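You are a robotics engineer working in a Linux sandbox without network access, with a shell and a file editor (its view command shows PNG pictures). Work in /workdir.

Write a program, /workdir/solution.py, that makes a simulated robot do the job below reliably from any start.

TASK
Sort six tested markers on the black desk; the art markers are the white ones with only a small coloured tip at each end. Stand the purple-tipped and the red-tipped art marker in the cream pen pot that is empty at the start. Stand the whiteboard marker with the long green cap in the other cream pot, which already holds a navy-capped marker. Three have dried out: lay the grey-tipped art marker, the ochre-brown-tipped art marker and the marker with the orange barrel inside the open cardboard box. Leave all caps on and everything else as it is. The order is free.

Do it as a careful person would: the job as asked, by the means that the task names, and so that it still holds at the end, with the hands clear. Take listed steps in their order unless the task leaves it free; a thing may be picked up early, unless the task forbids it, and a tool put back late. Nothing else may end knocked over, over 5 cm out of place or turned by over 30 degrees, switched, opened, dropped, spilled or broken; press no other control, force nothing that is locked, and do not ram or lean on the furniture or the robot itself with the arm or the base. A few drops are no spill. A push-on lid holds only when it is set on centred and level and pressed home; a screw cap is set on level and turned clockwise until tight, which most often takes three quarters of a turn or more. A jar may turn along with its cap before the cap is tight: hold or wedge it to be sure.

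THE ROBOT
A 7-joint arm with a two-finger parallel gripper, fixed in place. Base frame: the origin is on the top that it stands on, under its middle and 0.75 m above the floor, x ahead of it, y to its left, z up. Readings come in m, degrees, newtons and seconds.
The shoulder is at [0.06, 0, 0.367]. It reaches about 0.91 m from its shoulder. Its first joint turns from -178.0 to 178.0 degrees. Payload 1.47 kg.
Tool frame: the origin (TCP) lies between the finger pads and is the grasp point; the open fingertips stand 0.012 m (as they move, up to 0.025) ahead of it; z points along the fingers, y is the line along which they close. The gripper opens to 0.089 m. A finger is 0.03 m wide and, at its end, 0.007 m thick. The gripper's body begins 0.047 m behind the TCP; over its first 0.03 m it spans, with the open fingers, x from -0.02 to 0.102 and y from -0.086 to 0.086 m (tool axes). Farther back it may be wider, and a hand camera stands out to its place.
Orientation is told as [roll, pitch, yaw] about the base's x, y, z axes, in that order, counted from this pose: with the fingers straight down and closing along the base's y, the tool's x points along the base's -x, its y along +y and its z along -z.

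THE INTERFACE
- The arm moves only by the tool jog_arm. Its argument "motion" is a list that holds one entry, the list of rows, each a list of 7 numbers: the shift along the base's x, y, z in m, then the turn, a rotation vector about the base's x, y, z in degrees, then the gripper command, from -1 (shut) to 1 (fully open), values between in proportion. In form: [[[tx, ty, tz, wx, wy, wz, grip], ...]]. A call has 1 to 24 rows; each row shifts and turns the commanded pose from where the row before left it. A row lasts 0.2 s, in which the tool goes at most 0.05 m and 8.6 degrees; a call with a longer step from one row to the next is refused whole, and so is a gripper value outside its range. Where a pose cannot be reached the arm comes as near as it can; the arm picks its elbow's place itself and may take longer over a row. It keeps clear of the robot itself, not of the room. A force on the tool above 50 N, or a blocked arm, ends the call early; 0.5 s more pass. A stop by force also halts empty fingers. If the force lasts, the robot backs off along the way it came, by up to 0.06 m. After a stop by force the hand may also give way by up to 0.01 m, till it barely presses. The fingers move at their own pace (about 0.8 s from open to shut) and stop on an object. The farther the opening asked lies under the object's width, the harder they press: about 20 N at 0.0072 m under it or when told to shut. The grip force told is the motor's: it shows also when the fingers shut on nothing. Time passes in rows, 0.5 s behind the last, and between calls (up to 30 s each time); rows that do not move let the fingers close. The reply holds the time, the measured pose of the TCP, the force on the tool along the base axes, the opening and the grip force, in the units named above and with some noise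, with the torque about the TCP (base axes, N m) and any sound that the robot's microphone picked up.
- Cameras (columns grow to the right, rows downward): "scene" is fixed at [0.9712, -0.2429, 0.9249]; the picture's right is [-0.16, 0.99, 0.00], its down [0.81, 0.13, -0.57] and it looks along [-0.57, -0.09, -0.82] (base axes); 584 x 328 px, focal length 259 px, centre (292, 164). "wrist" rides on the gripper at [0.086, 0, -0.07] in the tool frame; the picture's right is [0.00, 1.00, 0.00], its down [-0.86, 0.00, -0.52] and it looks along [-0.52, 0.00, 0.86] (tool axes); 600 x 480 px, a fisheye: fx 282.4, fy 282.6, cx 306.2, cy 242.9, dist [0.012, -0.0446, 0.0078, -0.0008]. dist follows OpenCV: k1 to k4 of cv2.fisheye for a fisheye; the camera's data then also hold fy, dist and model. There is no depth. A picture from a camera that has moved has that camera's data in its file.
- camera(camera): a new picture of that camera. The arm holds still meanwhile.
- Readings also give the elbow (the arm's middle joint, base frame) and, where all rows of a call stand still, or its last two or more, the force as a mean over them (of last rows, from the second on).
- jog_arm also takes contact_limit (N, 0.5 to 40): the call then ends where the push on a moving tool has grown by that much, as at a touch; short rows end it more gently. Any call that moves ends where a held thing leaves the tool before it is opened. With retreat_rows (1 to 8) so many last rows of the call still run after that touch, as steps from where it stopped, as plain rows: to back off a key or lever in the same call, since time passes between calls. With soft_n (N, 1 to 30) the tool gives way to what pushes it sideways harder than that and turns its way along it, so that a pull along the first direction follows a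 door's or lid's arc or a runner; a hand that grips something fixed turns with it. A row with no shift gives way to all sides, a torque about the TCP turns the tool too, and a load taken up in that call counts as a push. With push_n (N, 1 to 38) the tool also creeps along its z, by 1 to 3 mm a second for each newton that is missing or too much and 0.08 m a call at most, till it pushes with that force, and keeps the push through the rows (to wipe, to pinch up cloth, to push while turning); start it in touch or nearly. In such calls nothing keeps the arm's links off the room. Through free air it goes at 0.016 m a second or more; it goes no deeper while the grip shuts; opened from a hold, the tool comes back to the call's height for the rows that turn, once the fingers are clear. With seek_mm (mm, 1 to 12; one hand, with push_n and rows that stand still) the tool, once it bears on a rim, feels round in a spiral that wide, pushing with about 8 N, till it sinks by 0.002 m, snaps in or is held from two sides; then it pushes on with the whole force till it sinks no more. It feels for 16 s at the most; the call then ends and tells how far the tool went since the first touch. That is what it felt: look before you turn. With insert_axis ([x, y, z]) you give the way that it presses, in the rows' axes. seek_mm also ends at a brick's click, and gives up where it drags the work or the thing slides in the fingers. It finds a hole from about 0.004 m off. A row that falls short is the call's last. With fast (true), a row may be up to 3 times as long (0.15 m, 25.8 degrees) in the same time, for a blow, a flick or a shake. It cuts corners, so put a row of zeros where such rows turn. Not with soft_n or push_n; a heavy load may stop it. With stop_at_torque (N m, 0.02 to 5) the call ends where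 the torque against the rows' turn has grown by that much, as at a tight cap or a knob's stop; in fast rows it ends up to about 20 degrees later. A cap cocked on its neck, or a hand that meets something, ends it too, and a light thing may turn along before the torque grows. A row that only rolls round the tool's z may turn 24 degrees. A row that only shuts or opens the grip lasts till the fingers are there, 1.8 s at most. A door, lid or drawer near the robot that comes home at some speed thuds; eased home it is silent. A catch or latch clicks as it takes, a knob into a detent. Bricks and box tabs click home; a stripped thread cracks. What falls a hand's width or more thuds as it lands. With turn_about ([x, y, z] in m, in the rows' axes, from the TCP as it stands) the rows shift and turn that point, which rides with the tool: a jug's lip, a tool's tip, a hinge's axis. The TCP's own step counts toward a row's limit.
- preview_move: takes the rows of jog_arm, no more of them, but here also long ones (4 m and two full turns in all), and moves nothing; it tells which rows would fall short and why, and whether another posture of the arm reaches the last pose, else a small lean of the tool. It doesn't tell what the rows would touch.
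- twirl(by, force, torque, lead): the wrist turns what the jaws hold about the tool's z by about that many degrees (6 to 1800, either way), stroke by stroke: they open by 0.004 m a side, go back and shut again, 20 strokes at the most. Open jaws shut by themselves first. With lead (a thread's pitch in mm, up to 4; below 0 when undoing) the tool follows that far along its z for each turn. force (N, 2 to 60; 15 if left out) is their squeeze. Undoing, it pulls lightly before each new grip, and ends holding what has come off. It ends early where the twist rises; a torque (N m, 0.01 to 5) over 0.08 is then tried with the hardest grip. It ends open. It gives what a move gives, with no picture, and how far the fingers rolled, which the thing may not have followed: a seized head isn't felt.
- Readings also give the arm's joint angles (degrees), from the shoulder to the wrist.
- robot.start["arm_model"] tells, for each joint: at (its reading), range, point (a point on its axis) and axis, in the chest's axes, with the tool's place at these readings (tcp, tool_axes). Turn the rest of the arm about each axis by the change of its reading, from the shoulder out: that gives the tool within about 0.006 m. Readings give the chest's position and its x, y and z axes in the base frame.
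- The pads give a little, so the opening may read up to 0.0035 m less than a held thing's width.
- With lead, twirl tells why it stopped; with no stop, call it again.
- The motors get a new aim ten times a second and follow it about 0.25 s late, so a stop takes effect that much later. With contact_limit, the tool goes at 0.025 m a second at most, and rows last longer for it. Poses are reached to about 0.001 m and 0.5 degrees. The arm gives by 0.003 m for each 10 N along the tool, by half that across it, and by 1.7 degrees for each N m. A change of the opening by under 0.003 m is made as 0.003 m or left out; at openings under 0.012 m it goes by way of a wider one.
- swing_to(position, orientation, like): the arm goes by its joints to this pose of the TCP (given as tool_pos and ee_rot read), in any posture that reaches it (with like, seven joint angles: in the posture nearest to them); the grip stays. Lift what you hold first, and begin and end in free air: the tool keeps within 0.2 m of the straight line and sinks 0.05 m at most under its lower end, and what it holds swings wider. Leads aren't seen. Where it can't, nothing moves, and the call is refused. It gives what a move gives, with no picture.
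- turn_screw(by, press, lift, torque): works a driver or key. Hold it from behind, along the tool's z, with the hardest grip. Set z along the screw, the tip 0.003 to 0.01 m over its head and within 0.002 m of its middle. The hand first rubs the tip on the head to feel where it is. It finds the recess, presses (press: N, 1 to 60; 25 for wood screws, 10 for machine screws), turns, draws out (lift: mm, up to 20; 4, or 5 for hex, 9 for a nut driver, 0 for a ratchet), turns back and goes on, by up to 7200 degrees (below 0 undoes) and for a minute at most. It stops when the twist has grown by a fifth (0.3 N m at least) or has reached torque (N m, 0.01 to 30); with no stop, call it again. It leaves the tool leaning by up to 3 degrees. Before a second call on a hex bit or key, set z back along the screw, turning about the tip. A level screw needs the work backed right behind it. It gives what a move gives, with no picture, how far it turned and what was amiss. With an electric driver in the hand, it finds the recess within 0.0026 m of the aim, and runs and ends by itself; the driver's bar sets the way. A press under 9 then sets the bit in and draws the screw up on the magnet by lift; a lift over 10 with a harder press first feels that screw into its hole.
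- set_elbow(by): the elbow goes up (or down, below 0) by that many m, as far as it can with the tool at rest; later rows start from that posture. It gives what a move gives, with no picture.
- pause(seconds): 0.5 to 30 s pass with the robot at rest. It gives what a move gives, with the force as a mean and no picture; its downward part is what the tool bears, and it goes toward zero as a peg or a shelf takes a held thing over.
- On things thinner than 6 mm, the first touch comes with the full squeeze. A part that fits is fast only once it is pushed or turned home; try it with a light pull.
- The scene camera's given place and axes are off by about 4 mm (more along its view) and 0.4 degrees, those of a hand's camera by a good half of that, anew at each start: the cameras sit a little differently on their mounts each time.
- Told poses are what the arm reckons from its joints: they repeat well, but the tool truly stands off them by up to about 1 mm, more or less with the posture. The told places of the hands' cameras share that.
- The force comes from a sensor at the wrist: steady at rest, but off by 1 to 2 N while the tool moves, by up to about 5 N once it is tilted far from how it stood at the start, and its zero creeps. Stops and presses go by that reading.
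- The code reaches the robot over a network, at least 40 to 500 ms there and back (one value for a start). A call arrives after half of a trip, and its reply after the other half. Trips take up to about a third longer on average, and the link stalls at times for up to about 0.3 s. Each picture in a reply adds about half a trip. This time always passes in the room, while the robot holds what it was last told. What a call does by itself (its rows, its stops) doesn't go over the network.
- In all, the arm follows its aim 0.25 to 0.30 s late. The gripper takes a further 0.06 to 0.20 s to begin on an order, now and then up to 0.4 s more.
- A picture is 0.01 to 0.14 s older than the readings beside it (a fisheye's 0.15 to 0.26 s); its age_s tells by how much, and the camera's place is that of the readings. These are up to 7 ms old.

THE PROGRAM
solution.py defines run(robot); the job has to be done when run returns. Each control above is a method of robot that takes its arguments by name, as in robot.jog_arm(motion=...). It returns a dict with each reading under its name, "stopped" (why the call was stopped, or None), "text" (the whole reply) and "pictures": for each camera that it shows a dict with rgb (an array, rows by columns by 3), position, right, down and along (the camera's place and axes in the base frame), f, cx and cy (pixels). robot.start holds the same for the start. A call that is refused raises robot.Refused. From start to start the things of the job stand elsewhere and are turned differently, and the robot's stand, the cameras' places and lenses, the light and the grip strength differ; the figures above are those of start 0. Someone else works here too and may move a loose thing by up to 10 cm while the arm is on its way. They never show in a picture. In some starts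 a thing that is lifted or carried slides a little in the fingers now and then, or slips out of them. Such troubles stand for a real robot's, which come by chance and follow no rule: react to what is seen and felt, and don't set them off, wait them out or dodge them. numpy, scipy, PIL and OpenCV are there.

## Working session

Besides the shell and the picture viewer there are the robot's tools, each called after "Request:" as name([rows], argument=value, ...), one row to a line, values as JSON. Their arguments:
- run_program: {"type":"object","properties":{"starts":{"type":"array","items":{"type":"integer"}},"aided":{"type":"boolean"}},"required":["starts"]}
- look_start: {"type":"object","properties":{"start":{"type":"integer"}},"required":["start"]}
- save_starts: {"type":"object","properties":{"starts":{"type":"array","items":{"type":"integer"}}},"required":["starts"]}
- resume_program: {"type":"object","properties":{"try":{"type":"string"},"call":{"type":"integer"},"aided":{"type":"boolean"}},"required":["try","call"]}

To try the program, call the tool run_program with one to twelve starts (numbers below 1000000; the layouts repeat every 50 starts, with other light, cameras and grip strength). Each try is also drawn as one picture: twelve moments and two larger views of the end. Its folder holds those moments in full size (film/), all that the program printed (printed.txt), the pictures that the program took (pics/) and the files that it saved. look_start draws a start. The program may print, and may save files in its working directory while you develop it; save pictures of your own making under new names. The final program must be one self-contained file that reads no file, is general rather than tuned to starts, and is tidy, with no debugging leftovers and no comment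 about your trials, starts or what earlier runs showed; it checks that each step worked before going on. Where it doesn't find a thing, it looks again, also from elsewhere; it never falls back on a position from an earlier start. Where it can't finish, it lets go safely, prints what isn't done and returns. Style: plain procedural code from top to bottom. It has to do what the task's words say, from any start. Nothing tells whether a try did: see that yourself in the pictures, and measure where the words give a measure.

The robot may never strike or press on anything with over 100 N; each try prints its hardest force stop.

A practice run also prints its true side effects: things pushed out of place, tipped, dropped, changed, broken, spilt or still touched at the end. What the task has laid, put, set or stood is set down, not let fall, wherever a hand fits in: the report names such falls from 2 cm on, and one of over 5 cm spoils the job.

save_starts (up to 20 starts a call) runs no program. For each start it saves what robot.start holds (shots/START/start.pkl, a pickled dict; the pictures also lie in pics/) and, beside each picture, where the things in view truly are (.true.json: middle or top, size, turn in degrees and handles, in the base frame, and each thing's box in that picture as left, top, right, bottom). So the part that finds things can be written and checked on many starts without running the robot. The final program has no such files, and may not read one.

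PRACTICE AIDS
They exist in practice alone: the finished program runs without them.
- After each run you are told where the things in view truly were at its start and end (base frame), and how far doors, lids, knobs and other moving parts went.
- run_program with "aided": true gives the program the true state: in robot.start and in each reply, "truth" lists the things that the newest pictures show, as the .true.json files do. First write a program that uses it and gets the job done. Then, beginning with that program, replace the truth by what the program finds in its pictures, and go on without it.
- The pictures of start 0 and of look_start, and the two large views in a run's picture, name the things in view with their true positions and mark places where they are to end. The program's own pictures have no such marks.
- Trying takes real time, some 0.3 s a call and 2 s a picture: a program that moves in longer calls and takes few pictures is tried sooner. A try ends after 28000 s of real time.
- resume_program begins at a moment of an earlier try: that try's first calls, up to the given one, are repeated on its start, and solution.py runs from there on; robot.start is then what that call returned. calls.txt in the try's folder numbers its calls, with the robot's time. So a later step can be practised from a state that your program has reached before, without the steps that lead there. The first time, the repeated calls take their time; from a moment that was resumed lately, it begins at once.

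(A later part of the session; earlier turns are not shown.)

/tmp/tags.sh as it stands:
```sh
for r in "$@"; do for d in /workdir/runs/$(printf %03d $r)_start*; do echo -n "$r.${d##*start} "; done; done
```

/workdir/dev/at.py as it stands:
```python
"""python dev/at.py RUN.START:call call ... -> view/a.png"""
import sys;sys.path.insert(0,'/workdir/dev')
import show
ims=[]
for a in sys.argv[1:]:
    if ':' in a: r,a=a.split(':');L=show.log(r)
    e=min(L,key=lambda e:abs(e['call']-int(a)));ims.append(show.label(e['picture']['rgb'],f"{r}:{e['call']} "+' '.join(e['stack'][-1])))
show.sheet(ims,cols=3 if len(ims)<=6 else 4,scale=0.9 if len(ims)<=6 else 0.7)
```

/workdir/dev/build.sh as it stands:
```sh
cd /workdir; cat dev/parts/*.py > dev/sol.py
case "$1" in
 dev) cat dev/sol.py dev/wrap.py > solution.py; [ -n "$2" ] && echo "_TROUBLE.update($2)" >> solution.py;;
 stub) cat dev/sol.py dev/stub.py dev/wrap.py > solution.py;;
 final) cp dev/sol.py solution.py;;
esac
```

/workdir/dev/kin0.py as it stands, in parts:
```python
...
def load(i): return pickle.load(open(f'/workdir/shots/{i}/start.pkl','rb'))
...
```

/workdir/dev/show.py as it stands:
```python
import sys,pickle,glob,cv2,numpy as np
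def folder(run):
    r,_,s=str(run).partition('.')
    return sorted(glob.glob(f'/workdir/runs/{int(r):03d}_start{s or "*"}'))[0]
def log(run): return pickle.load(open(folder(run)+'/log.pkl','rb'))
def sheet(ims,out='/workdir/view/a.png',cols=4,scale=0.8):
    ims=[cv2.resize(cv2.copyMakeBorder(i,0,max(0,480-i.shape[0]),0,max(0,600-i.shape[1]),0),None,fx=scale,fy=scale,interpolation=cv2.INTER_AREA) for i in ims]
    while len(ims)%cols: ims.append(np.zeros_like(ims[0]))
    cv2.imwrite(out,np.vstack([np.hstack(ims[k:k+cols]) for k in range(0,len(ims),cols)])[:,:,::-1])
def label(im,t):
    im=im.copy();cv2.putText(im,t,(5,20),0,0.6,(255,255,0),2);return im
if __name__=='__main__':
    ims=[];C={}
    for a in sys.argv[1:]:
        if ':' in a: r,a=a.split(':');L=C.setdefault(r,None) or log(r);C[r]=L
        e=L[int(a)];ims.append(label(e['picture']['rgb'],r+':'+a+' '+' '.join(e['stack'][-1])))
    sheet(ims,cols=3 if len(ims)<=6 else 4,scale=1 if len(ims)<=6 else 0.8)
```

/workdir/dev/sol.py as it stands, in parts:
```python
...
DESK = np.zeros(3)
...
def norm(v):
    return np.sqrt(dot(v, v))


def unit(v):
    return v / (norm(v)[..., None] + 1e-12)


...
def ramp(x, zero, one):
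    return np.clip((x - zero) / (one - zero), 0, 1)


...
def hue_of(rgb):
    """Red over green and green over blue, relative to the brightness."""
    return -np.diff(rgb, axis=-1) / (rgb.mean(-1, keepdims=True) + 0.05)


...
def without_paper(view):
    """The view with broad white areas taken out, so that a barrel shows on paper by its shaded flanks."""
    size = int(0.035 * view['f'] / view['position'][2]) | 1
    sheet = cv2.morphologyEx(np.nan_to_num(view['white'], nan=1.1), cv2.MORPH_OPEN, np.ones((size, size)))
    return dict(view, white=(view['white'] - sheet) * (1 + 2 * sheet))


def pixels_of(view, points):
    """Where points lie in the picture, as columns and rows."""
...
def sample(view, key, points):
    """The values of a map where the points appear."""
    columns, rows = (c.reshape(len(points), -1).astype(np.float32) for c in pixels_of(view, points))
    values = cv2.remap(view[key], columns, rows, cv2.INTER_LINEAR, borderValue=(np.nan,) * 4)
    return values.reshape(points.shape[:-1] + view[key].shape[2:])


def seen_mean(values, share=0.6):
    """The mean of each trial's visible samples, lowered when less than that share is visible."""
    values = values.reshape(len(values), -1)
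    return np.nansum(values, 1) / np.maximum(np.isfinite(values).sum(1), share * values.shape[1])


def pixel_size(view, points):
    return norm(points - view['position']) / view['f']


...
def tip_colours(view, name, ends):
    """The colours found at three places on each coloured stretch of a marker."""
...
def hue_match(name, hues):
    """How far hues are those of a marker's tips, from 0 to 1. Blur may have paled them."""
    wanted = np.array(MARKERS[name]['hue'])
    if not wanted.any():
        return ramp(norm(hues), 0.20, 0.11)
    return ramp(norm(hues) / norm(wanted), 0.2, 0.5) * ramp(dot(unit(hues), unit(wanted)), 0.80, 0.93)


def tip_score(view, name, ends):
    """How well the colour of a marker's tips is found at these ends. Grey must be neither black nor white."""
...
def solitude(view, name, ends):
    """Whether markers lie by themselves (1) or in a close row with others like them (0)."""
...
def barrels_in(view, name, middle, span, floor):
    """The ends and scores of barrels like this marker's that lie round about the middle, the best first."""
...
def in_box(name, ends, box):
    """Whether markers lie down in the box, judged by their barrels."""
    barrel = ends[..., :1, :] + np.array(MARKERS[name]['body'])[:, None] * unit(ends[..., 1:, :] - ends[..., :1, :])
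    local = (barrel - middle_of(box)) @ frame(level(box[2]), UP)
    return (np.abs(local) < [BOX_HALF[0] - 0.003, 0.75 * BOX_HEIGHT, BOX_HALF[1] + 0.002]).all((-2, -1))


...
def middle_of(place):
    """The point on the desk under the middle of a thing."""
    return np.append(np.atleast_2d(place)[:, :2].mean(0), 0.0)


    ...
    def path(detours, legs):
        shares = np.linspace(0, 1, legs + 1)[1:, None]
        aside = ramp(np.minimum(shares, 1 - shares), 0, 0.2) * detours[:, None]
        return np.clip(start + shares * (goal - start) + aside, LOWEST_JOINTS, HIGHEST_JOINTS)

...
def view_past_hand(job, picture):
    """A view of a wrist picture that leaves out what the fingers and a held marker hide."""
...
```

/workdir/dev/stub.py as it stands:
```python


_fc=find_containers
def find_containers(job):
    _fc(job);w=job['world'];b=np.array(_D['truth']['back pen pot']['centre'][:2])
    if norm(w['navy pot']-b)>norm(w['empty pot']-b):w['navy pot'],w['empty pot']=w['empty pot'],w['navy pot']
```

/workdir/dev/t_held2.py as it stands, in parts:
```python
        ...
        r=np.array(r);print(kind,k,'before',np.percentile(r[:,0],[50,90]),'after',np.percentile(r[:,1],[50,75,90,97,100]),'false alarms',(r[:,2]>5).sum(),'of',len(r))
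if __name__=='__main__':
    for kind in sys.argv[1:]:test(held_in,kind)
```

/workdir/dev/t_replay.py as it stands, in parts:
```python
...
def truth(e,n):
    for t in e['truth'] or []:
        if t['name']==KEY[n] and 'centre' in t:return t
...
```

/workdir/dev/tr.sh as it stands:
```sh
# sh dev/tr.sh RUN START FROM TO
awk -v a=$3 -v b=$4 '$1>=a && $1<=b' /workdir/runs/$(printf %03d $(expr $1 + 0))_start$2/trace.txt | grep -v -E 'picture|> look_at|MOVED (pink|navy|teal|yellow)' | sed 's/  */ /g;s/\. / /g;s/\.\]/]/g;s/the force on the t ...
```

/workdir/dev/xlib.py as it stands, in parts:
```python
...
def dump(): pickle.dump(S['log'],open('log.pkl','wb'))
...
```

```bash
cd /workdir; sh dev/tr.sh 21 331 190 295 | grep -E "grey" | cut -c1-160 | head -70; python dev/at.py 21.331:197 214 233 252 269 288
```

```text
192 369.5 < note_marker grey True 0.85 
192 369.5 < plan_grip grey box (1, [0.227, 0.07], 1.432) 
192 369.5 > pick_up grey
192 369.5 > hover_over grey
197 379.8 < note_marker grey False 0.43 
197 379.8 < hover_over grey False 
197 379.8 < pick_up grey False 
197 379.8 < sort_marker grey False 
197 379.8 > find_again grey
197 379.8 > find_nearby grey
210 394.9 < note_marker grey True 0.72 
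210 394.9 < note_marker grey False 0.49 
210 394.9 < note_marker grey True 0.85 
210 394.9 < note_marker grey True 0.66 
210 394.9 < propped_in grey ([[0.748, 0.105, 0.007], [0.748, -0.046, 0.007]], 0.680) 
210 394.9 < propped_in grey ([[0.748, -0.046, 0.007], [0.748, 0.105, 0.007]], 0.679) 
210 394.9 < find_nearby grey True 
210 394.9 < find_again grey True 
210 394.9 > sort_marker grey
210 394.9 < plan_grip grey box (1, [0.221, 0.072], 1.458) 
210 394.9 > pick_up grey
210 394.9 > hover_over grey
214 406.1 < note_marker grey False 0.42 
214 406.1 < hover_over grey False 
214 406.1 < pick_up grey False 
214 406.1 < sort_marker grey False 
214 406.1 > find_again grey
214 406.1 > find_nearby grey
227 421.1 < note_marker grey True 0.74 
227 421.1 < note_marker grey False 0.48 
227 421.1 < note_marker grey True 0.83 
227 421.1 < note_marker grey True 0.73 
227 421.1 < propped_in grey ([[0.748, 0.105, 0.007], [0.747, -0.046, 0.007]], 0.743) 
227 421.1 < propped_in grey ([[0.748, 0.106, 0.007], [0.747, -0.045, 0.007]], 0.737) 
227 421.1 < find_nearby grey True 
227 421.1 < find_again grey True 
227 421.1 > sort_marker grey
227 421.1 < plan_grip grey box (-1, [0.205, 0.069], 1.419) 
227 421.1 > pick_up grey
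227 421.1 > hover_over grey
233 437.1 < note_marker grey False 0.48 
233 437.1 < hover_over grey False 
233 437.1 < pick_up grey False 
233 437.1 < sort_marker grey False 
233 437.1 > find_again grey
233 437.1 > find_nearby grey
246 453.6 < note_marker grey True 0.71 
246 453.6 < note_marker grey True 0.83 
246 453.6 < note_marker grey True 0.86 
246 453.6 < note_marker grey False 0.56 
246 453.6 < propped_in grey ([[0.744, -0.044, 0.009], [0.742, 0.107, 0.007]], 0.676) 
246 453.6 < propped_in grey ([[0.744, -0.044, 0.009], [0.743, 0.107, 0.007]], 0.676) 
246 453.6 < find_nearby grey True 
246 453.6 < find_again grey True 
246 453.6 > sort_marker grey
246 453.6 < plan_grip grey box (1, [0.204, 0.071], 1.425) 
246 453.6 > pick_up grey
246 453.6 > hover_over grey
252 469.1 < note_marker grey False 0.41 
252 469.1 < hover_over grey False 
252 469.1 < pick_up grey False 
252 469.1 < sort_marker grey False 
252 469.1 > find_again grey
252 469.1 > find_nearby grey
265 484.0 < note_marker grey True 0.84 
265 484.0 < note_marker grey False 0.51 
265 484.0 < note_marker grey True 0.84 
265 484.0 < note_marker grey False 0.45 
265 484.0 < propped_in grey ([[0.748, 0.106, 0.007], [0.748, -0.045, 0.007]], 0.742) 
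265 484.0 < propped_in grey ([[0.749, -0.045, 0.007], [0.748, 0.106, 0.007]], 0.743) 
```

View /workdir/view/a.png

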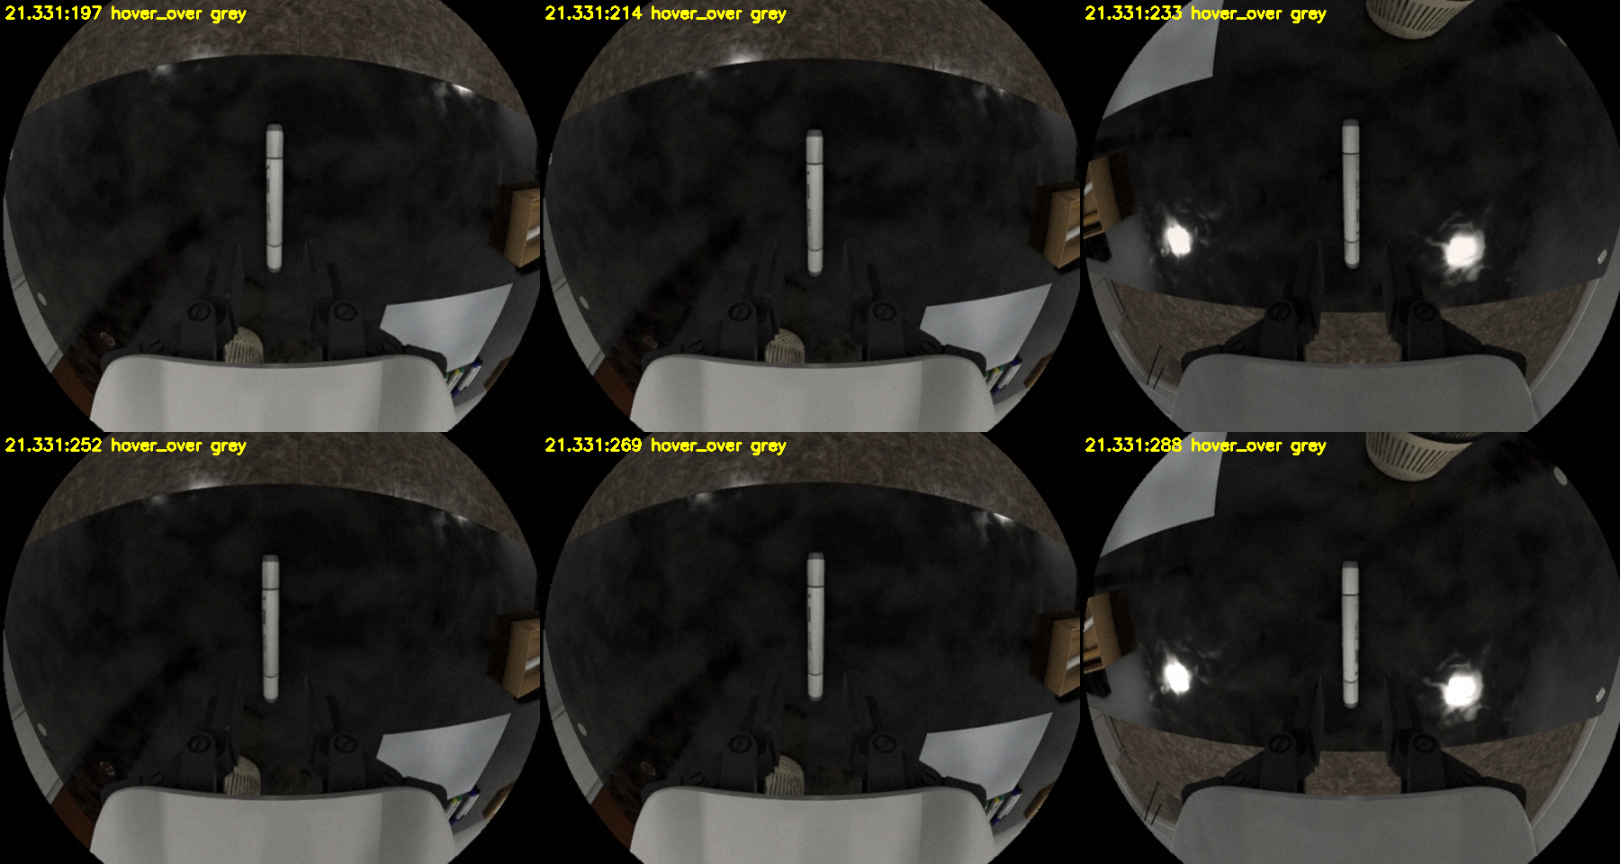

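```bash
cd /workdir; cat dev/t_grey.py | head -40; cat > /tmp/a.py <<'E'
import sys;sys.path.insert(0,'/workdir/dev')
import show,sol
from sol import *
np.set_printoptions(precision=2,suppress=True,linewidth=200)
L=show.log('21.331')
for e in L:
    if e['call'] in (197,214,233,252,269,288,192,200,203,206,210):
        job=e['job'];v=without_paper(view_past_hand(job,e['picture']))
        ends,sc=barrels_in(v,'grey',middle_of(job['world']['grey']),0.14,DESK);w=ends[:1]
        c=tip_colours(v,'grey',w);barrel = seen_mean(sample(v, 'light', np.linspace(w[:, 0], w[:, 1], 12, axis=1)[:, 1:-1]), 0.3)
        print(e['call'],sc[0].round(2),tip_score(v,'grey',w),'shade',(c.mean(3)/barrel)[0].tolist().__repr__()[:0],(c.mean(3)/barrel)[0].ravel(),'hue',norm(hue_of(c))[0].ravel(),barrel)
E
python /tmp/a.py
```

```text
import sys;sys.path.insert(0,'/workdir/dev')
from t_replay import *
import pickle
def taken(view,ends,key='white'):
    axis = ends[:, :1] + np.linspace(0.25, 0.75, 4)[:, None] * (ends[:, 1:] - ends[:, :1])
    aside = np.linspace(0.012, 0.045, 12)[:, None, None] * np.cross(UP, unit(ends[:, 1] - ends[:, 0]))[:, None, None]
    own = np.maximum(seen_mean(sample(view, key, axis)), 0.5)[:, None, None]
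    return np.sort([seen_mean(ramp(sample(view, key, axis[:, None] + side) / own, 0.3, 0.7), 0.3) for side in (aside, -aside)],0).T
R=[];n='grey'
for tag,e,job,st in entries(sys.argv[2:]):
    if not('hover_over' in st or 'find_markers' in st):continue
    v0=view_past_hand(job,e['picture']);hov='hover_over' in st;v=without_paper(v0)
    t=truth(e,n)
    c=middle_of(job['world'][e['stack'][-1][-1]]) if hov else v0['position']+v0['along']*v0['position'][2]/-v0['along'][2]
    ends,b=barrels_in(v,n,c,0.14 if hov else 0.3,0.0);s=b*tip_score(v,n,ends)*solitude(v,n,ends)*~in_box(job['world']['box'],ends.mean(1))
    d=np.array([norm(merr(e,n,w)[:2]) if t else 999 for w in ends])
    along=unit(ends[:,1]-ends[:,0])[:,None];st_=np.arange(-0.004,0.0121,0.001)
    axis=ends[:,:1]+np.r_[st_,0.151-st_][:,None]*along;facing=np.cross(along,unit(np.cross(along,axis-v['position'])))
    prof=sample(v,'light',axis+0.5*0.0073*facing).reshape(len(ends),2,-1)
    bar=seen_mean(sample(v,'light',ends[:,:1]+np.linspace(0.01,0.14,12)[:,None]*along));T=taken(v,ends)
    for true,m in((1,d<8),(0,d>=30)):
        k=np.argmax(s*m)
        if (s*m)[k]>0.4:R.append(dict(tag=tag,true=true,s=s[k],prof=prof[k]/bar[k],taken=T[k],px=pixel_size(v,ends[k].mean(0)),tips=tip_colours(v,n,ends)[k].mean(-1)/bar[k]))
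pickle.dump(R,open(sys.argv[1],'wb'))
192 0.85 [1.] shade  [0.14 0.34 0.48 0.43 0.38 0.3 ] hue [0.05 0.02 0.03 0.05 0.05 0.02] [1.17]
197 0.85 [0.5] shade  [0.33 0.42 0.5  0.31 0.04 0.03] hue [0.05 0.03 0.03 0.02 0.1  0.12] [1.17]
210 0.85 [0.77] shade  [0.29 0.39 0.5  0.45 0.23 0.06] hue [0.05 0.04 0.03 0.02 0.03 0.06] [1.06]
214 0.83 [0.5] shade  [0.31 0.4  0.44 0.37 0.09 0.04] hue [0.02 0.03 0.04 0.04 0.07 0.06] [1.12]
233 0.83 [0.58] shade  [0.06 0.2  0.35 0.49 0.42 0.24] hue [0.02 0.03 0.02 0.04 0.02 0.03] [1.08]
252 0.82 [0.5] shade  [0.03 0.1  0.41 0.5  0.44 0.33] hue [0.06 0.1  0.05 0.02 0.04 0.05] [1.02]
269 0.83 [0.5] shade  [0.03 0.07 0.27 0.48 0.4  0.31] hue [0.13 0.05 0.06 0.04 0.04 0.04] [1.08]
288 0.85 [0.79] shade  [0.09 0.27 0.39 0.51 0.36 0.14] hue [0.06 0.02 0.07 0.04 0.04 0.08] [1.18]
```

```bash
cd /workdir; cat > dev/t_tips.py <<'E'
"""collect candidates (white art barrels) with tip colours for offline study"""
import sys;sys.path.insert(0,'/workdir/dev')
from t_replay import *
import pickle
R=[]
for run in sys.argv[2:]:
  try:L=show.log(run)
  except Exception:continue
  for k,e in enumerate(L):
    st=[s[0] for s in e['stack']];job=e['job']
    if 'dist' not in e['picture'] or not('hover_over' in st or 'find_markers' in st or 'find_nearby' in st) or 'box' not in job['world']:continue
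    v0=view_past_hand(job,e['picture']);hov='hover_over' in st;v=without_paper(v0)
    c=middle_of(job['world'][e['stack'][-1][-1]]) if hov else v0['position']+v0['along']*v0['position'][2]/-v0['along'][2]
    P={}
    for n in('grey','brown','purple','red'):
        t=truth(e,n)
        if t:P[n]=np.array(t['centre'][:2])
        elif e['truth'] is None:
            for f in L[k:]:
                if n in f['job']['loose']:P[n]=middle_of(f['job']['world'][n])[:2];break
                if n in f['job']['picked at']:break
    ends,b=barrels_in(v,'grey',c,0.14 if hov else 0.3,DESK);s=b*solitude(v,'grey',ends)*~in_box('grey',ends,job['world']['box'])
    along=unit(ends[:,1]-ends[:,0])[:,None];st_=np.arange(-0.004,0.0121,0.001)
    axis=ends[:,:1]+np.r_[st_,0.151-st_][:,None]*along;facing=np.cross(along,unit(np.cross(along,axis-v['position'])))
    prof=sample(v,'rgb',axis+0.5*0.0073*facing).reshape(len(ends),2,-1,3)
    bar=seen_mean(sample(v,'light',np.linspace(ends[:,0],ends[:,1],12,axis=1)[:,1:-1]),0.3);C=tip_colours(v,'grey',ends);done=[]
    for i in np.argsort(-s):
        m=ends[i].mean(0)[:2]
        if s[i]<0.45 or any(norm(m-o)<0.004 for o in done):continue
        done.append(m);d,n=min([(norm(m-p),n) for n,p in P.items()]+[(1,'')])
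        R.append(dict(tag=f'{run}:{e["call"]}',hov=hov,who=n if d<0.012 else '?' if d<0.06 else 'other',s=s[i],prof=prof[i],bar=bar[i],C=C[i],px=pixel_size(v,ends[i].mean(0)),ends=ends[i],eye=v['position'],target=e['stack'][-1][-1]))
pickle.dump(R,open(sys.argv[1],'wb'))
E
time (python dev/t_tips.py /tmp/tips1.pkl $(sh /tmp/tags.sh 11 14 19 20) & python dev/t_tips.py /tmp/tips2.pkl $(sh /tmp/tags.sh 12 15 21 9); wait) 2>&1 | tail
```

```text
real	1m17.057s
user	2m20.578s
sys	0m2.668s
```

```bash
cd /workdir; cat > dev/t_tips2.py <<'E'
import sys;sys.path.insert(0,'/workdir/dev')
from sol import *
import pickle,collections
np.set_printoptions(precision=2,suppress=True,linewidth=200)
R=sum((pickle.load(open(f'/tmp/tips{k}.pkl','rb')) for k in(1,2)),[])
print(collections.Counter(r['who'] for r in R))
C=np.array([r['C'] for r in R]);bar=np.array([r['bar'] for r in R]);S=np.array([r['s'] for r in R]);who=np.array([r['who'] for r in R]);hov=np.array([r['hov'] for r in R]);tgt=np.array([r['target'] for r in R])
hues=hue_of(C);top=np.take_along_axis(hues,np.nan_to_num(norm(hues)).argmax(2)[...,None,None],2)
def report(label,n,t):
    s=S*t;T=s[who==n];H=s[(who==n)&hov&(tgt==n)]
    print(label,n,'true',np.percentile(T,[1,5,10,25,50]),'hover',np.sort(H)[:8],len(H))
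    for o in ('grey','brown','purple','red','other'):
        if o!=n:print('    ',o,np.sort(s[who==o])[::-1][:8])
    return s
if __name__=='__main__':
    m=hue_match('grey',top)[...,0];sh=C.mean(3)/(bar[:,None,None]+0.01)
    mean=sh.mean(2)
    report('V0','grey',seen_mean(m*ramp(mean,0.18,0.3)*ramp(mean,0.97,0.8),0.7))
    report('V1','grey',seen_mean(m*ramp(sh.max(2),0.2,0.33)*ramp(mean,0.97,0.8),0.7))
    report('V2','grey',seen_mean(m*ramp(mean,0.97,0.8),0.7)*ramp(np.nan_to_num(mean).max(1),0.18,0.3))
    report('V3','grey',seen_mean(m*ramp(mean,0.97,0.8),0.7))
    for n in('brown','purple','red'):report('V0',n,seen_mean(hue_match(n,top)[...,0],0.7))
E
python dev/t_tips2.py
```

```text
Counter({'other': 872, '?': 558, 'brown': 453, 'grey': 440, 'red': 418, 'purple': 344})
V0 grey true [0.19 0.43 0.52 0.71 0.81] hover [0.41 0.41 0.42 0.43 0.48 0.54 0.54 0.65] 123
     brown [0.43 0.42 0.35 0.34 0.3  0.3  0.29 0.28]
     purple [0.41 0.18 0.04 0.   0.   0.   0.   0.  ]
     red [0.43 0.35 0.25 0.17 0.1  0.05 0.05 0.04]
     other [0.86 0.6  0.59 0.57 0.56 0.55 0.53 0.51]
V1 grey true [0.32 0.51 0.54 0.77 0.82] hover [0.58 0.65 0.72 0.73 0.73 0.75 0.75 0.75] 123
     brown [0.43 0.42 0.35 0.34 0.3  0.3  0.29 0.28]
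     purple [0.41 0.39 0.19 0.04 0.   0.   0.   0.  ]
     red [0.45 0.35 0.25 0.11 0.1  0.05 0.04 0.  ]
     other [0.86 0.6  0.59 0.57 0.56 0.55 0.53 0.53]
V2 grey true [0.2  0.5  0.54 0.77 0.82] hover [0.65 0.73 0.73 0.74 0.75 0.75 0.75 0.76] 123
     brown [0.43 0.42 0.36 0.35 0.34 0.33 0.3  0.3 ]
     purple [0.41 0.41 0.18 0.13 0.06 0.04 0.   0.  ]
     red [0.45 0.35 0.28 0.27 0.25 0.1  0.06 0.05]
     other [0.86 0.78 0.69 0.66 0.66 0.62 0.61 0.61]
V3 grey true [0.42 0.52 0.54 0.77 0.82] hover [0.65 0.73 0.73 0.74 0.75 0.75 0.75 0.76] 123
     brown [0.43 0.42 0.36 0.35 0.34 0.33 0.33 0.3 ]
     purple [0.41 0.41 0.41 0.41 0.39 0.35 0.13 0.04]
     red [0.45 0.43 0.38 0.38 0.35 0.26 0.25 0.1 ]
     other [0.86 0.78 0.69 0.66 0.66 0.66 0.62 0.61]
V0 brown true [0.3  0.45 0.54 0.82 0.86] hover [0.78 0.79 0.79 0.8  0.8  0.8  0.8  0.81] 103
     grey [0.07 0.02 0.01 0.   0.   0.   0.   0.  ]
     purple [0.12 0.03 0.   0.   0.   0.   0.   0.  ]
     red [0. 0. 0. 0. 0. 0. 0. 0.]
     other [0.63 0.58 0.54 0.52 0.52 0.48 0.47 0.45]
V0 purple true [0.41 0.56 0.72 0.84 0.87] hover [0.76 0.78 0.79 0.8  0.8  0.8  0.8  0.81] 76
     grey [0. 0. 0. 0. 0. 0. 0. 0.]
     brown [0. 0. 0. 0. 0. 0. 0. 0.]
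     red [0. 0. 0. 0. 0. 0. 0. 0.]
     other [0.43 0.42 0.39 0.38 0.36 0.35 0.34 0.34]
V0 red true [0.07 0.37 0.5  0.81 0.86] hover [0.28 0.75 0.76 0.76 0.77 0.77 0.78 0.78] 79
     grey [0.12 0.   0.   0.   0.   0.   0.   0.  ]
     brown [0. 0. 0. 0. 0. 0. 0. 0.]
     purple [0. 0. 0. 0. 0. 0. 0. 0.]
     other [0.54 0.53 0.5  0.47 0.47 0.46 0.46 0.46]
```

```bash
cd /workdir; cat > /tmp/a.py <<'E'
import sys;sys.path.insert(0,'/workdir/dev')
from t_tips2 import *
m=hue_match('grey',top)[...,0];sh=C.mean(3)/(bar[:,None,None]+0.01);mean=sh.mean(2)
s=S*seen_mean(m*ramp(sh.max(2),0.2,0.33)*ramp(mean,0.97,0.8),0.7)
for i in np.argsort(-s*(who=='other'))[:8]:print('false grey',R[i]['tag'],R[i]['target'],'%.2f'%s[i],R[i]['ends'].mean(0),'px %.4f'%R[i]['px'],np.round(pixels_of if 0 else 0))
for i in np.argsort(s+9*(who!='grey'))[:30]:print('low grey',R[i]['tag'],R[i]['target'],'%.2f %.2f'%(s[i],S[i]),'px %.4f'%R[i]['px'],sh[i].ravel(),norm(hues[i]).ravel())
s=S*seen_mean(hue_match('red',top)[...,0],0.7)
for i in np.argsort(s+9*~((who=='red')&hov&(tgt=='red')))[:2]:print('low red',R[i]['tag'],s[i],S[i])
s=S*seen_mean(hue_match('brown',top)[...,0],0.7)
for i in np.argsort(-s*(who=='other'))[:4]:print('false brown',R[i]['tag'],R[i]['target'],'%.2f'%s[i],R[i]['ends'].mean(0))
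E
python /tmp/a.py
```

```text
Counter({'other': 872, '?': 558, 'brown': 453, 'grey': 440, 'red': 418, 'purple': 344})
false grey 14.107:192 look_at 0.86 [0.24 0.22 0.01] px 0.0013 0
false grey 15.152:177 look_at 0.60 [0.69 0.3  0.01] px 0.0017 0
false grey 12.101:181 look_at 0.59 [0.26 0.26 0.01] px 0.0015 0
false grey 20.262:38 look_at 0.57 [0.39 0.1  0.01] px 0.0012 0
false grey 9.4:20 look_at 0.56 [ 0.82 -0.04  0.01] px 0.0016 0
false grey 9.1:24 look_at 0.55 [0.53 0.   0.01] px 0.0016 0
false grey 14.120:28 orange 0.53 [0.46 0.09 0.01] px 0.0009 0
false grey 20.253:375 look_at 0.53 [ 0.04 -0.04  0.01] px 0.0014 0
low grey 21.334:21 look_at 0.00 0.66 px 0.0015 [ nan  nan  nan 0.16 0.1  0.11] [ nan  nan  nan 0.07 0.06 0.08]
low grey 12.101:19 look_at 0.00 0.66 px 0.0015 [ nan  nan  nan 0.15 0.09 0.09] [ nan  nan  nan 0.04 0.03 0.04]
low grey 20.267:17 look_at 0.00 0.50 px 0.0015 [0.1  0.08 0.1   nan  nan  nan] [0.06 0.06 0.07  nan  nan  nan]
low grey 20.262:157 look_at 0.28 0.68 px 0.0014 [0.46 0.43 0.37 0.14 0.12 0.11] [0.12 0.11 0.08 0.05 0.07 0.07]
low grey 21.331:20 look_at 0.31 0.70 px 0.0015 [0.08 0.08 0.15 0.98 0.8  0.68] [0.05 0.05 0.01 0.01 0.01 0.01]
low grey 15.152:173 look_at 0.33 0.64 px 0.0017 [0.15 0.18 0.24 0.97 0.86 0.69] [0.02 0.02 0.02 0.03 0.03 0.03]
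low grey 21.331:152 brown 0.34 0.77 px 0.0009 [0.11 0.14  nan 0.32 0.13 0.1 ] [0.02 0.03  nan 0.02 0.11 0.14]
low grey 11.50:216 look_at 0.35 0.82 px 0.0015 [0.69 0.94 1.04 0.25 0.13 0.08] [0.02 0.01 0.01 0.02 0.02 0.06]
low grey 11.50:244 look_at 0.37 0.72 px 0.0015 [0.31 0.32 0.38 1.21 0.95 0.73] [0.06 0.05 0.04 0.02 0.02 0.01]
low grey 15.152:154 look_at 0.39 0.86 px 0.0018 [0.26 0.3  0.38 0.93 0.82 0.69] [0.3  0.1  0.03 0.02 0.02 0.02]
low grey 21.331:240 look_at 0.42 0.83 px 0.0011 [0.4  0.44 0.57 0.42 0.19 0.06] [0.06 0.04 0.02 0.03 0.1  0.23]
low grey 11.57:20 look_at 0.42 0.59 px 0.0015 [0.49 0.59 0.73  nan  nan 0.04] [0.04 0.04 0.04  nan  nan 0.03]
low grey 12.100:18 look_at 0.44 0.74 px 0.0015 [0.27 0.35 0.4  1.05 0.95 0.82] [0.04 0.07 0.06 0.02 0.02 0.02]
low grey 9.1:24 look_at 0.45 0.63 px 0.0012 [0.15 0.33 0.42  nan  nan  nan] [0.05 0.03 0.03  nan  nan  nan]
low grey 20.267:43 look_at 0.46 0.65 px 0.0017 [ nan  nan  nan 0.49 0.39 0.34] [ nan  nan  nan 0.03 0.03 0.02]
low grey 14.107:22 look_at 0.47 0.65 px 0.0015 [ nan  nan  nan 0.38 0.35 0.29] [ nan  nan  nan 0.05 0.04 0.02]
low grey 9.1:173 brown 0.47 0.66 px 0.0009 [0.43 0.47 0.56  nan  nan  nan] [0.05 0.05 0.04  nan  nan  nan]
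low grey 9.17:21 look_at 0.48 0.69 px 0.0015 [0.8  0.88 1.04 0.38 0.33 0.28] [0.02 0.02 0.02 0.02 0.04 0.06]
low grey 11.57:135 look_at 0.49 0.68 px 0.0017 [ nan  nan  nan 0.39 0.31 0.22] [ nan  nan  nan 0.03 0.04 0.05]
low grey 9.6:20 look_at 0.49 0.69 px 0.0015 [0.41 0.45 0.49  nan  nan  nan] [0.04 0.04 0.04  nan  nan  nan]
low grey 20.262:151 look_at 0.50 0.70 px 0.0013 [0.27 0.36 0.42  nan  nan  nan] [0.03 0.02 0.02  nan  nan  nan]
low grey 15.155:18 look_at 0.50 0.70 px 0.0015 [ nan  nan  nan 0.43 0.38 0.27] [ nan  nan  nan 0.04 0.05 0.04]
low grey 11.57:173 brown 0.51 0.71 px 0.0009 [0.33 0.36 0.4   nan  nan  nan] [0.04 0.04 0.04  nan  nan  nan]
low grey 21.335:21 look_at 0.52 0.72 px 0.0015 [ nan  nan  nan 0.39 0.36 0.3 ] [ nan  nan  nan 0.04 0.05 0.06]
low grey 15.150:153 brown 0.52 0.73 px 0.0009 [0.35 0.42 0.45  nan  nan  nan] [0.04 0.03 0.03  nan  nan  nan]
low grey 21.332:19 look_at 0.52 0.73 px 0.0015 [0.3  0.38 0.44  nan  nan  nan] [0.03 0.03 0.02  nan  nan  nan]
low grey 15.177:149 brown 0.52 0.73 px 0.0009 [0.42 0.5  0.52  nan  nan  nan] [0.04 0.04 0.04  nan  nan  nan]
low grey 12.100:156 brown 0.53 0.75 px 0.0009 [0.71 0.94 1.05 0.44 0.39 0.33] [0.03 0.01 0.03 0.05 0.06 0.07]
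low grey 15.150:22 look_at 0.53 0.74 px 0.0015 [ nan  nan  nan 0.45 0.38 0.3 ] [ nan  nan  nan 0.04 0.03 0.02]
low grey 14.107:150 brown 0.53 0.74 px 0.0009 [ nan  nan  nan 0.4  0.38 0.33] [ nan  nan  nan 0.04 0.03 0.03]
low red 9.6:90 0.28476709623175733 0.5695341924635147
low red 11.57:91 0.7476496389087847 0.7476496389087847
false brown 21.331:23 look_at 0.63 [ 0.26 -0.01  0.01]
false brown 9.14:96 look_at 0.58 [0.88 0.15 0.01]
false brown 20.253:410 look_at 0.54 [0.45 0.46 0.01]
false brown 9.14:96 look_at 0.52 [0.9  0.2  0.01]
```

```bash
cd /workdir; cat > /tmp/a.py <<'E'
import sys;sys.path.insert(0,'/workdir/dev')
from t_tips2 import *
import show
m=hue_match('grey',top)[...,0];sh=C.mean(3)/(bar[:,None,None]+0.01);mean=sh.mean(2)
s=S*seen_mean(m*ramp(sh.max(2),0.2,0.33)*ramp(mean,0.97,0.8),0.7)
I=list(np.argsort(-s*(who=='other'))[1:9])
s=S*seen_mean(hue_match('brown',top)[...,0],0.7)
I+=list(np.argsort(-s*(who=='other'))[:4]);ims=[]
for i in I:
    run,c=R[i]['tag'].split(':');e=[e for e in show.log(run) if e['call']==int(c)][0];im=e['picture']['rgb'].copy()
    for x,y in zip(*pixels_of(e['picture'],R[i]['ends'])):cv2.circle(im,(int(x),int(y)),6,(255,0,0),1)
    ims.append(show.label(im,R[i]['tag']))
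show.sheet(ims,cols=4,scale=0.75)
E
python /tmp/a.py
```

```text
Counter({'other': 872, '?': 558, 'brown': 453, 'grey': 440, 'red': 418, 'purple': 344})
```

View /workdir/view/a.png

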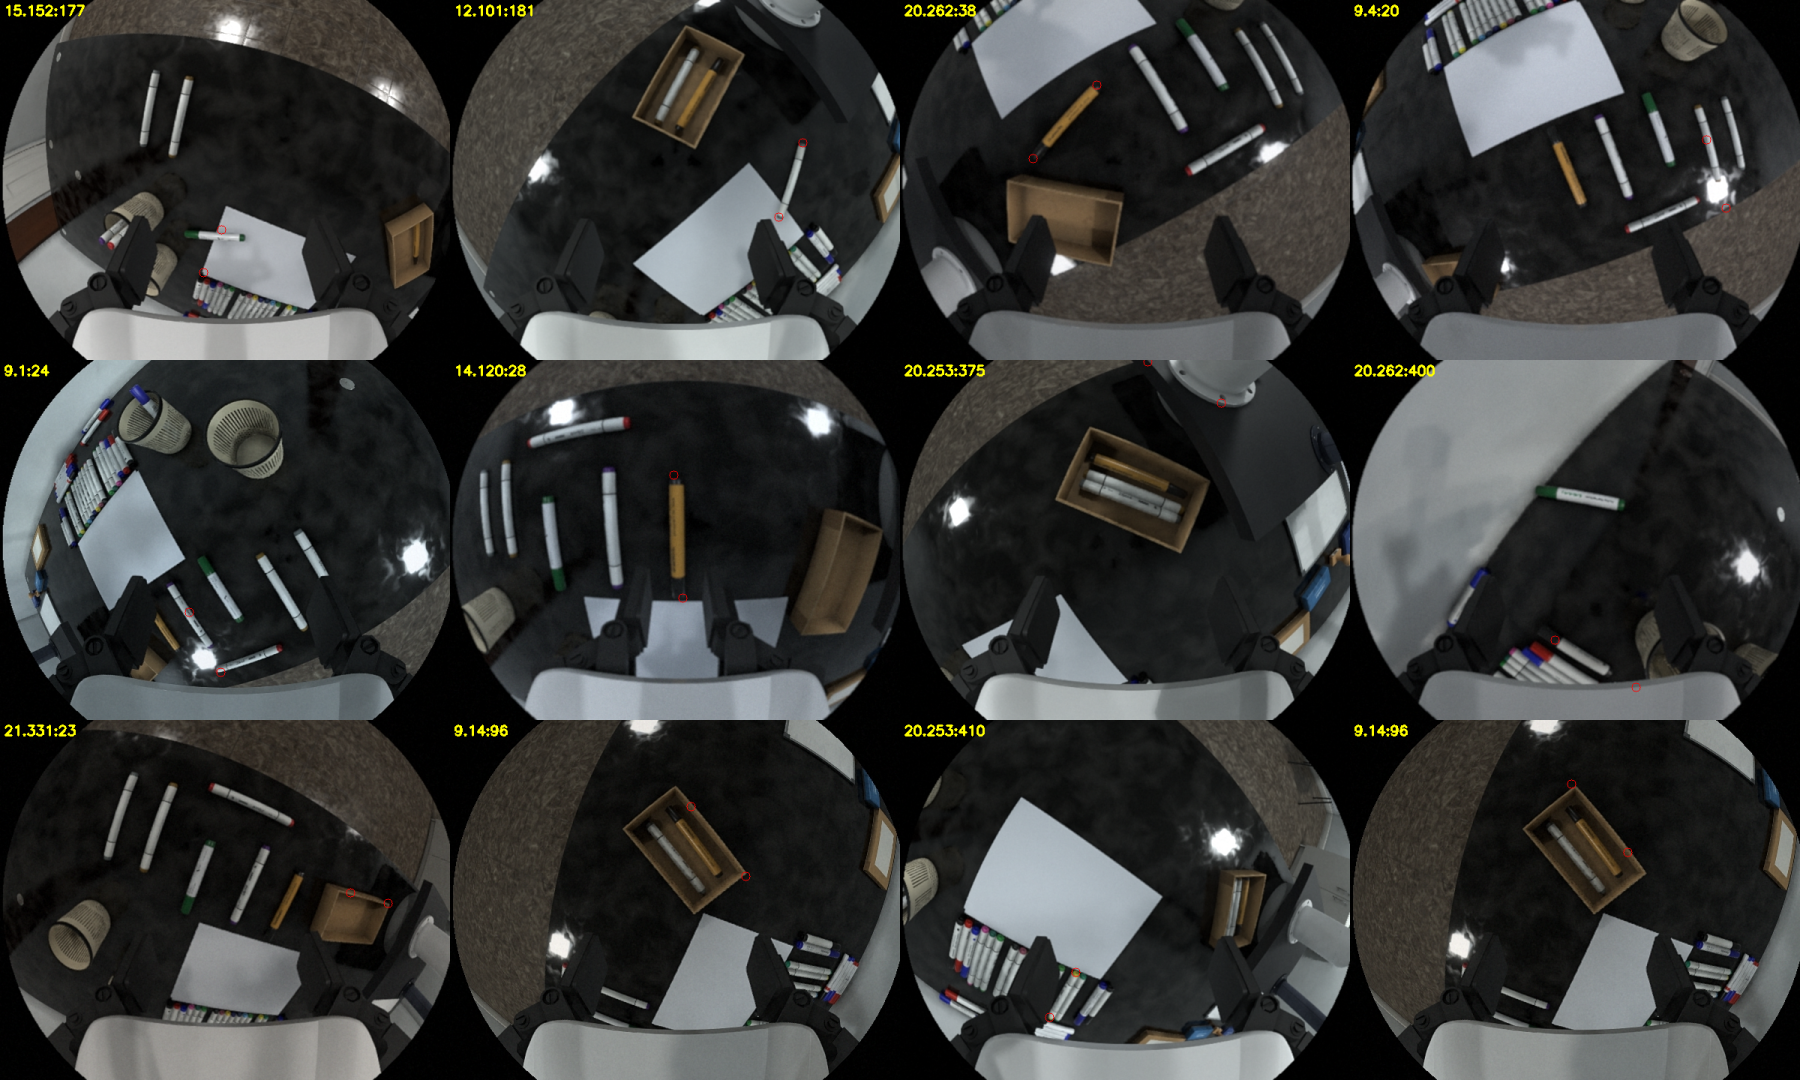

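```bash
cd /workdir; python - <<'E'
import sys; sys.path.insert(0,'dev'); from ed import sub
sub('1','''        shade = colours.mean((2, 3)) / (barrel[:, None] + 0.01)
        match *= ramp(shade, 0.18, 0.3) * ramp(shade, 0.97, 0.8)
''','''        shades = colours.mean(-1) / (barrel[:, None, None] + 0.01)
        match *= ramp(shades.max(2), 0.2, 0.33) * ramp(shades.mean(2), 0.97, 0.8)
''')
sub('1','''    """The view with broad white areas taken out, so that a barrel shows on paper by its shaded flanks."""''',
'''    """The view with broad or tinted white taken out, so that a barrel shows on paper by its shaded flanks."""''')
sub('1','''    return dict(view, white=(view['white'] - sheet) * (1 + 2 * sheet))''','''    return dict(view, white=(view['white'] - sheet) * (1 + 2 * sheet) * ramp(view['yellow'], 0.35, 0.2))''')
E
sh dev/build.sh dev; (python dev/t_tips.py /tmp/tips1.pkl $(sh /tmp/tags.sh 11 14 19 20) & python dev/t_tips.py /tmp/tips2.pkl $(sh /tmp/tags.sh 12 15 21 9); wait) 2>&1 | tail; python dev/t_tips2.py | grep -A4 -E "^(V1|V0 [brp])"
```

```text
V1 grey true [0.29 0.5  0.54 0.77 0.82] hover [0.58 0.65 0.72 0.73 0.73 0.75 0.75 0.75] 123
     brown [0.43 0.42 0.4  0.38 0.28 0.28 0.28 0.26]
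     purple [0.41 0.39 0.19 0.04 0.   0.   0.   0.  ]
     red [0.45 0.35 0.25 0.11 0.1  0.05 0.04 0.  ]
     other [0.86 0.6  0.59 0.56 0.55 0.53 0.52 0.51]
--
V0 brown true [0.35 0.49 0.56 0.84 0.87] hover [0.81 0.82 0.82 0.82 0.82 0.83 0.83 0.83] 103
     grey [0.07 0.02 0.01 0.   0.   0.   0.   0.  ]
     purple [0.12 0.03 0.   0.   0.   0.   0.   0.  ]
     red [0. 0. 0. 0. 0. 0. 0. 0.]
     other [0.57 0.32 0.31 0.28 0.26 0.26 0.25 0.24]
V0 purple true [0.41 0.56 0.72 0.84 0.87] hover [0.76 0.78 0.79 0.8  0.8  0.8  0.8  0.81] 76
     grey [0. 0. 0. 0. 0. 0. 0. 0.]
     brown [0. 0. 0. 0. 0. 0. 0. 0.]
     red [0. 0. 0. 0. 0. 0. 0. 0.]
     other [0.43 0.42 0.39 0.38 0.36 0.35 0.34 0.34]
V0 red true [0.07 0.37 0.51 0.81 0.86] hover [0.28 0.75 0.76 0.76 0.77 0.77 0.78 0.78] 79
     grey [0.12 0.   0.   0.   0.   0.   0.   0.  ]
     brown [0. 0. 0. 0. 0. 0. 0. 0.]
     purple [0. 0. 0. 0. 0. 0. 0. 0.]
     other [0.54 0.53 0.5  0.47 0.47 0.46 0.46 0.46]
```

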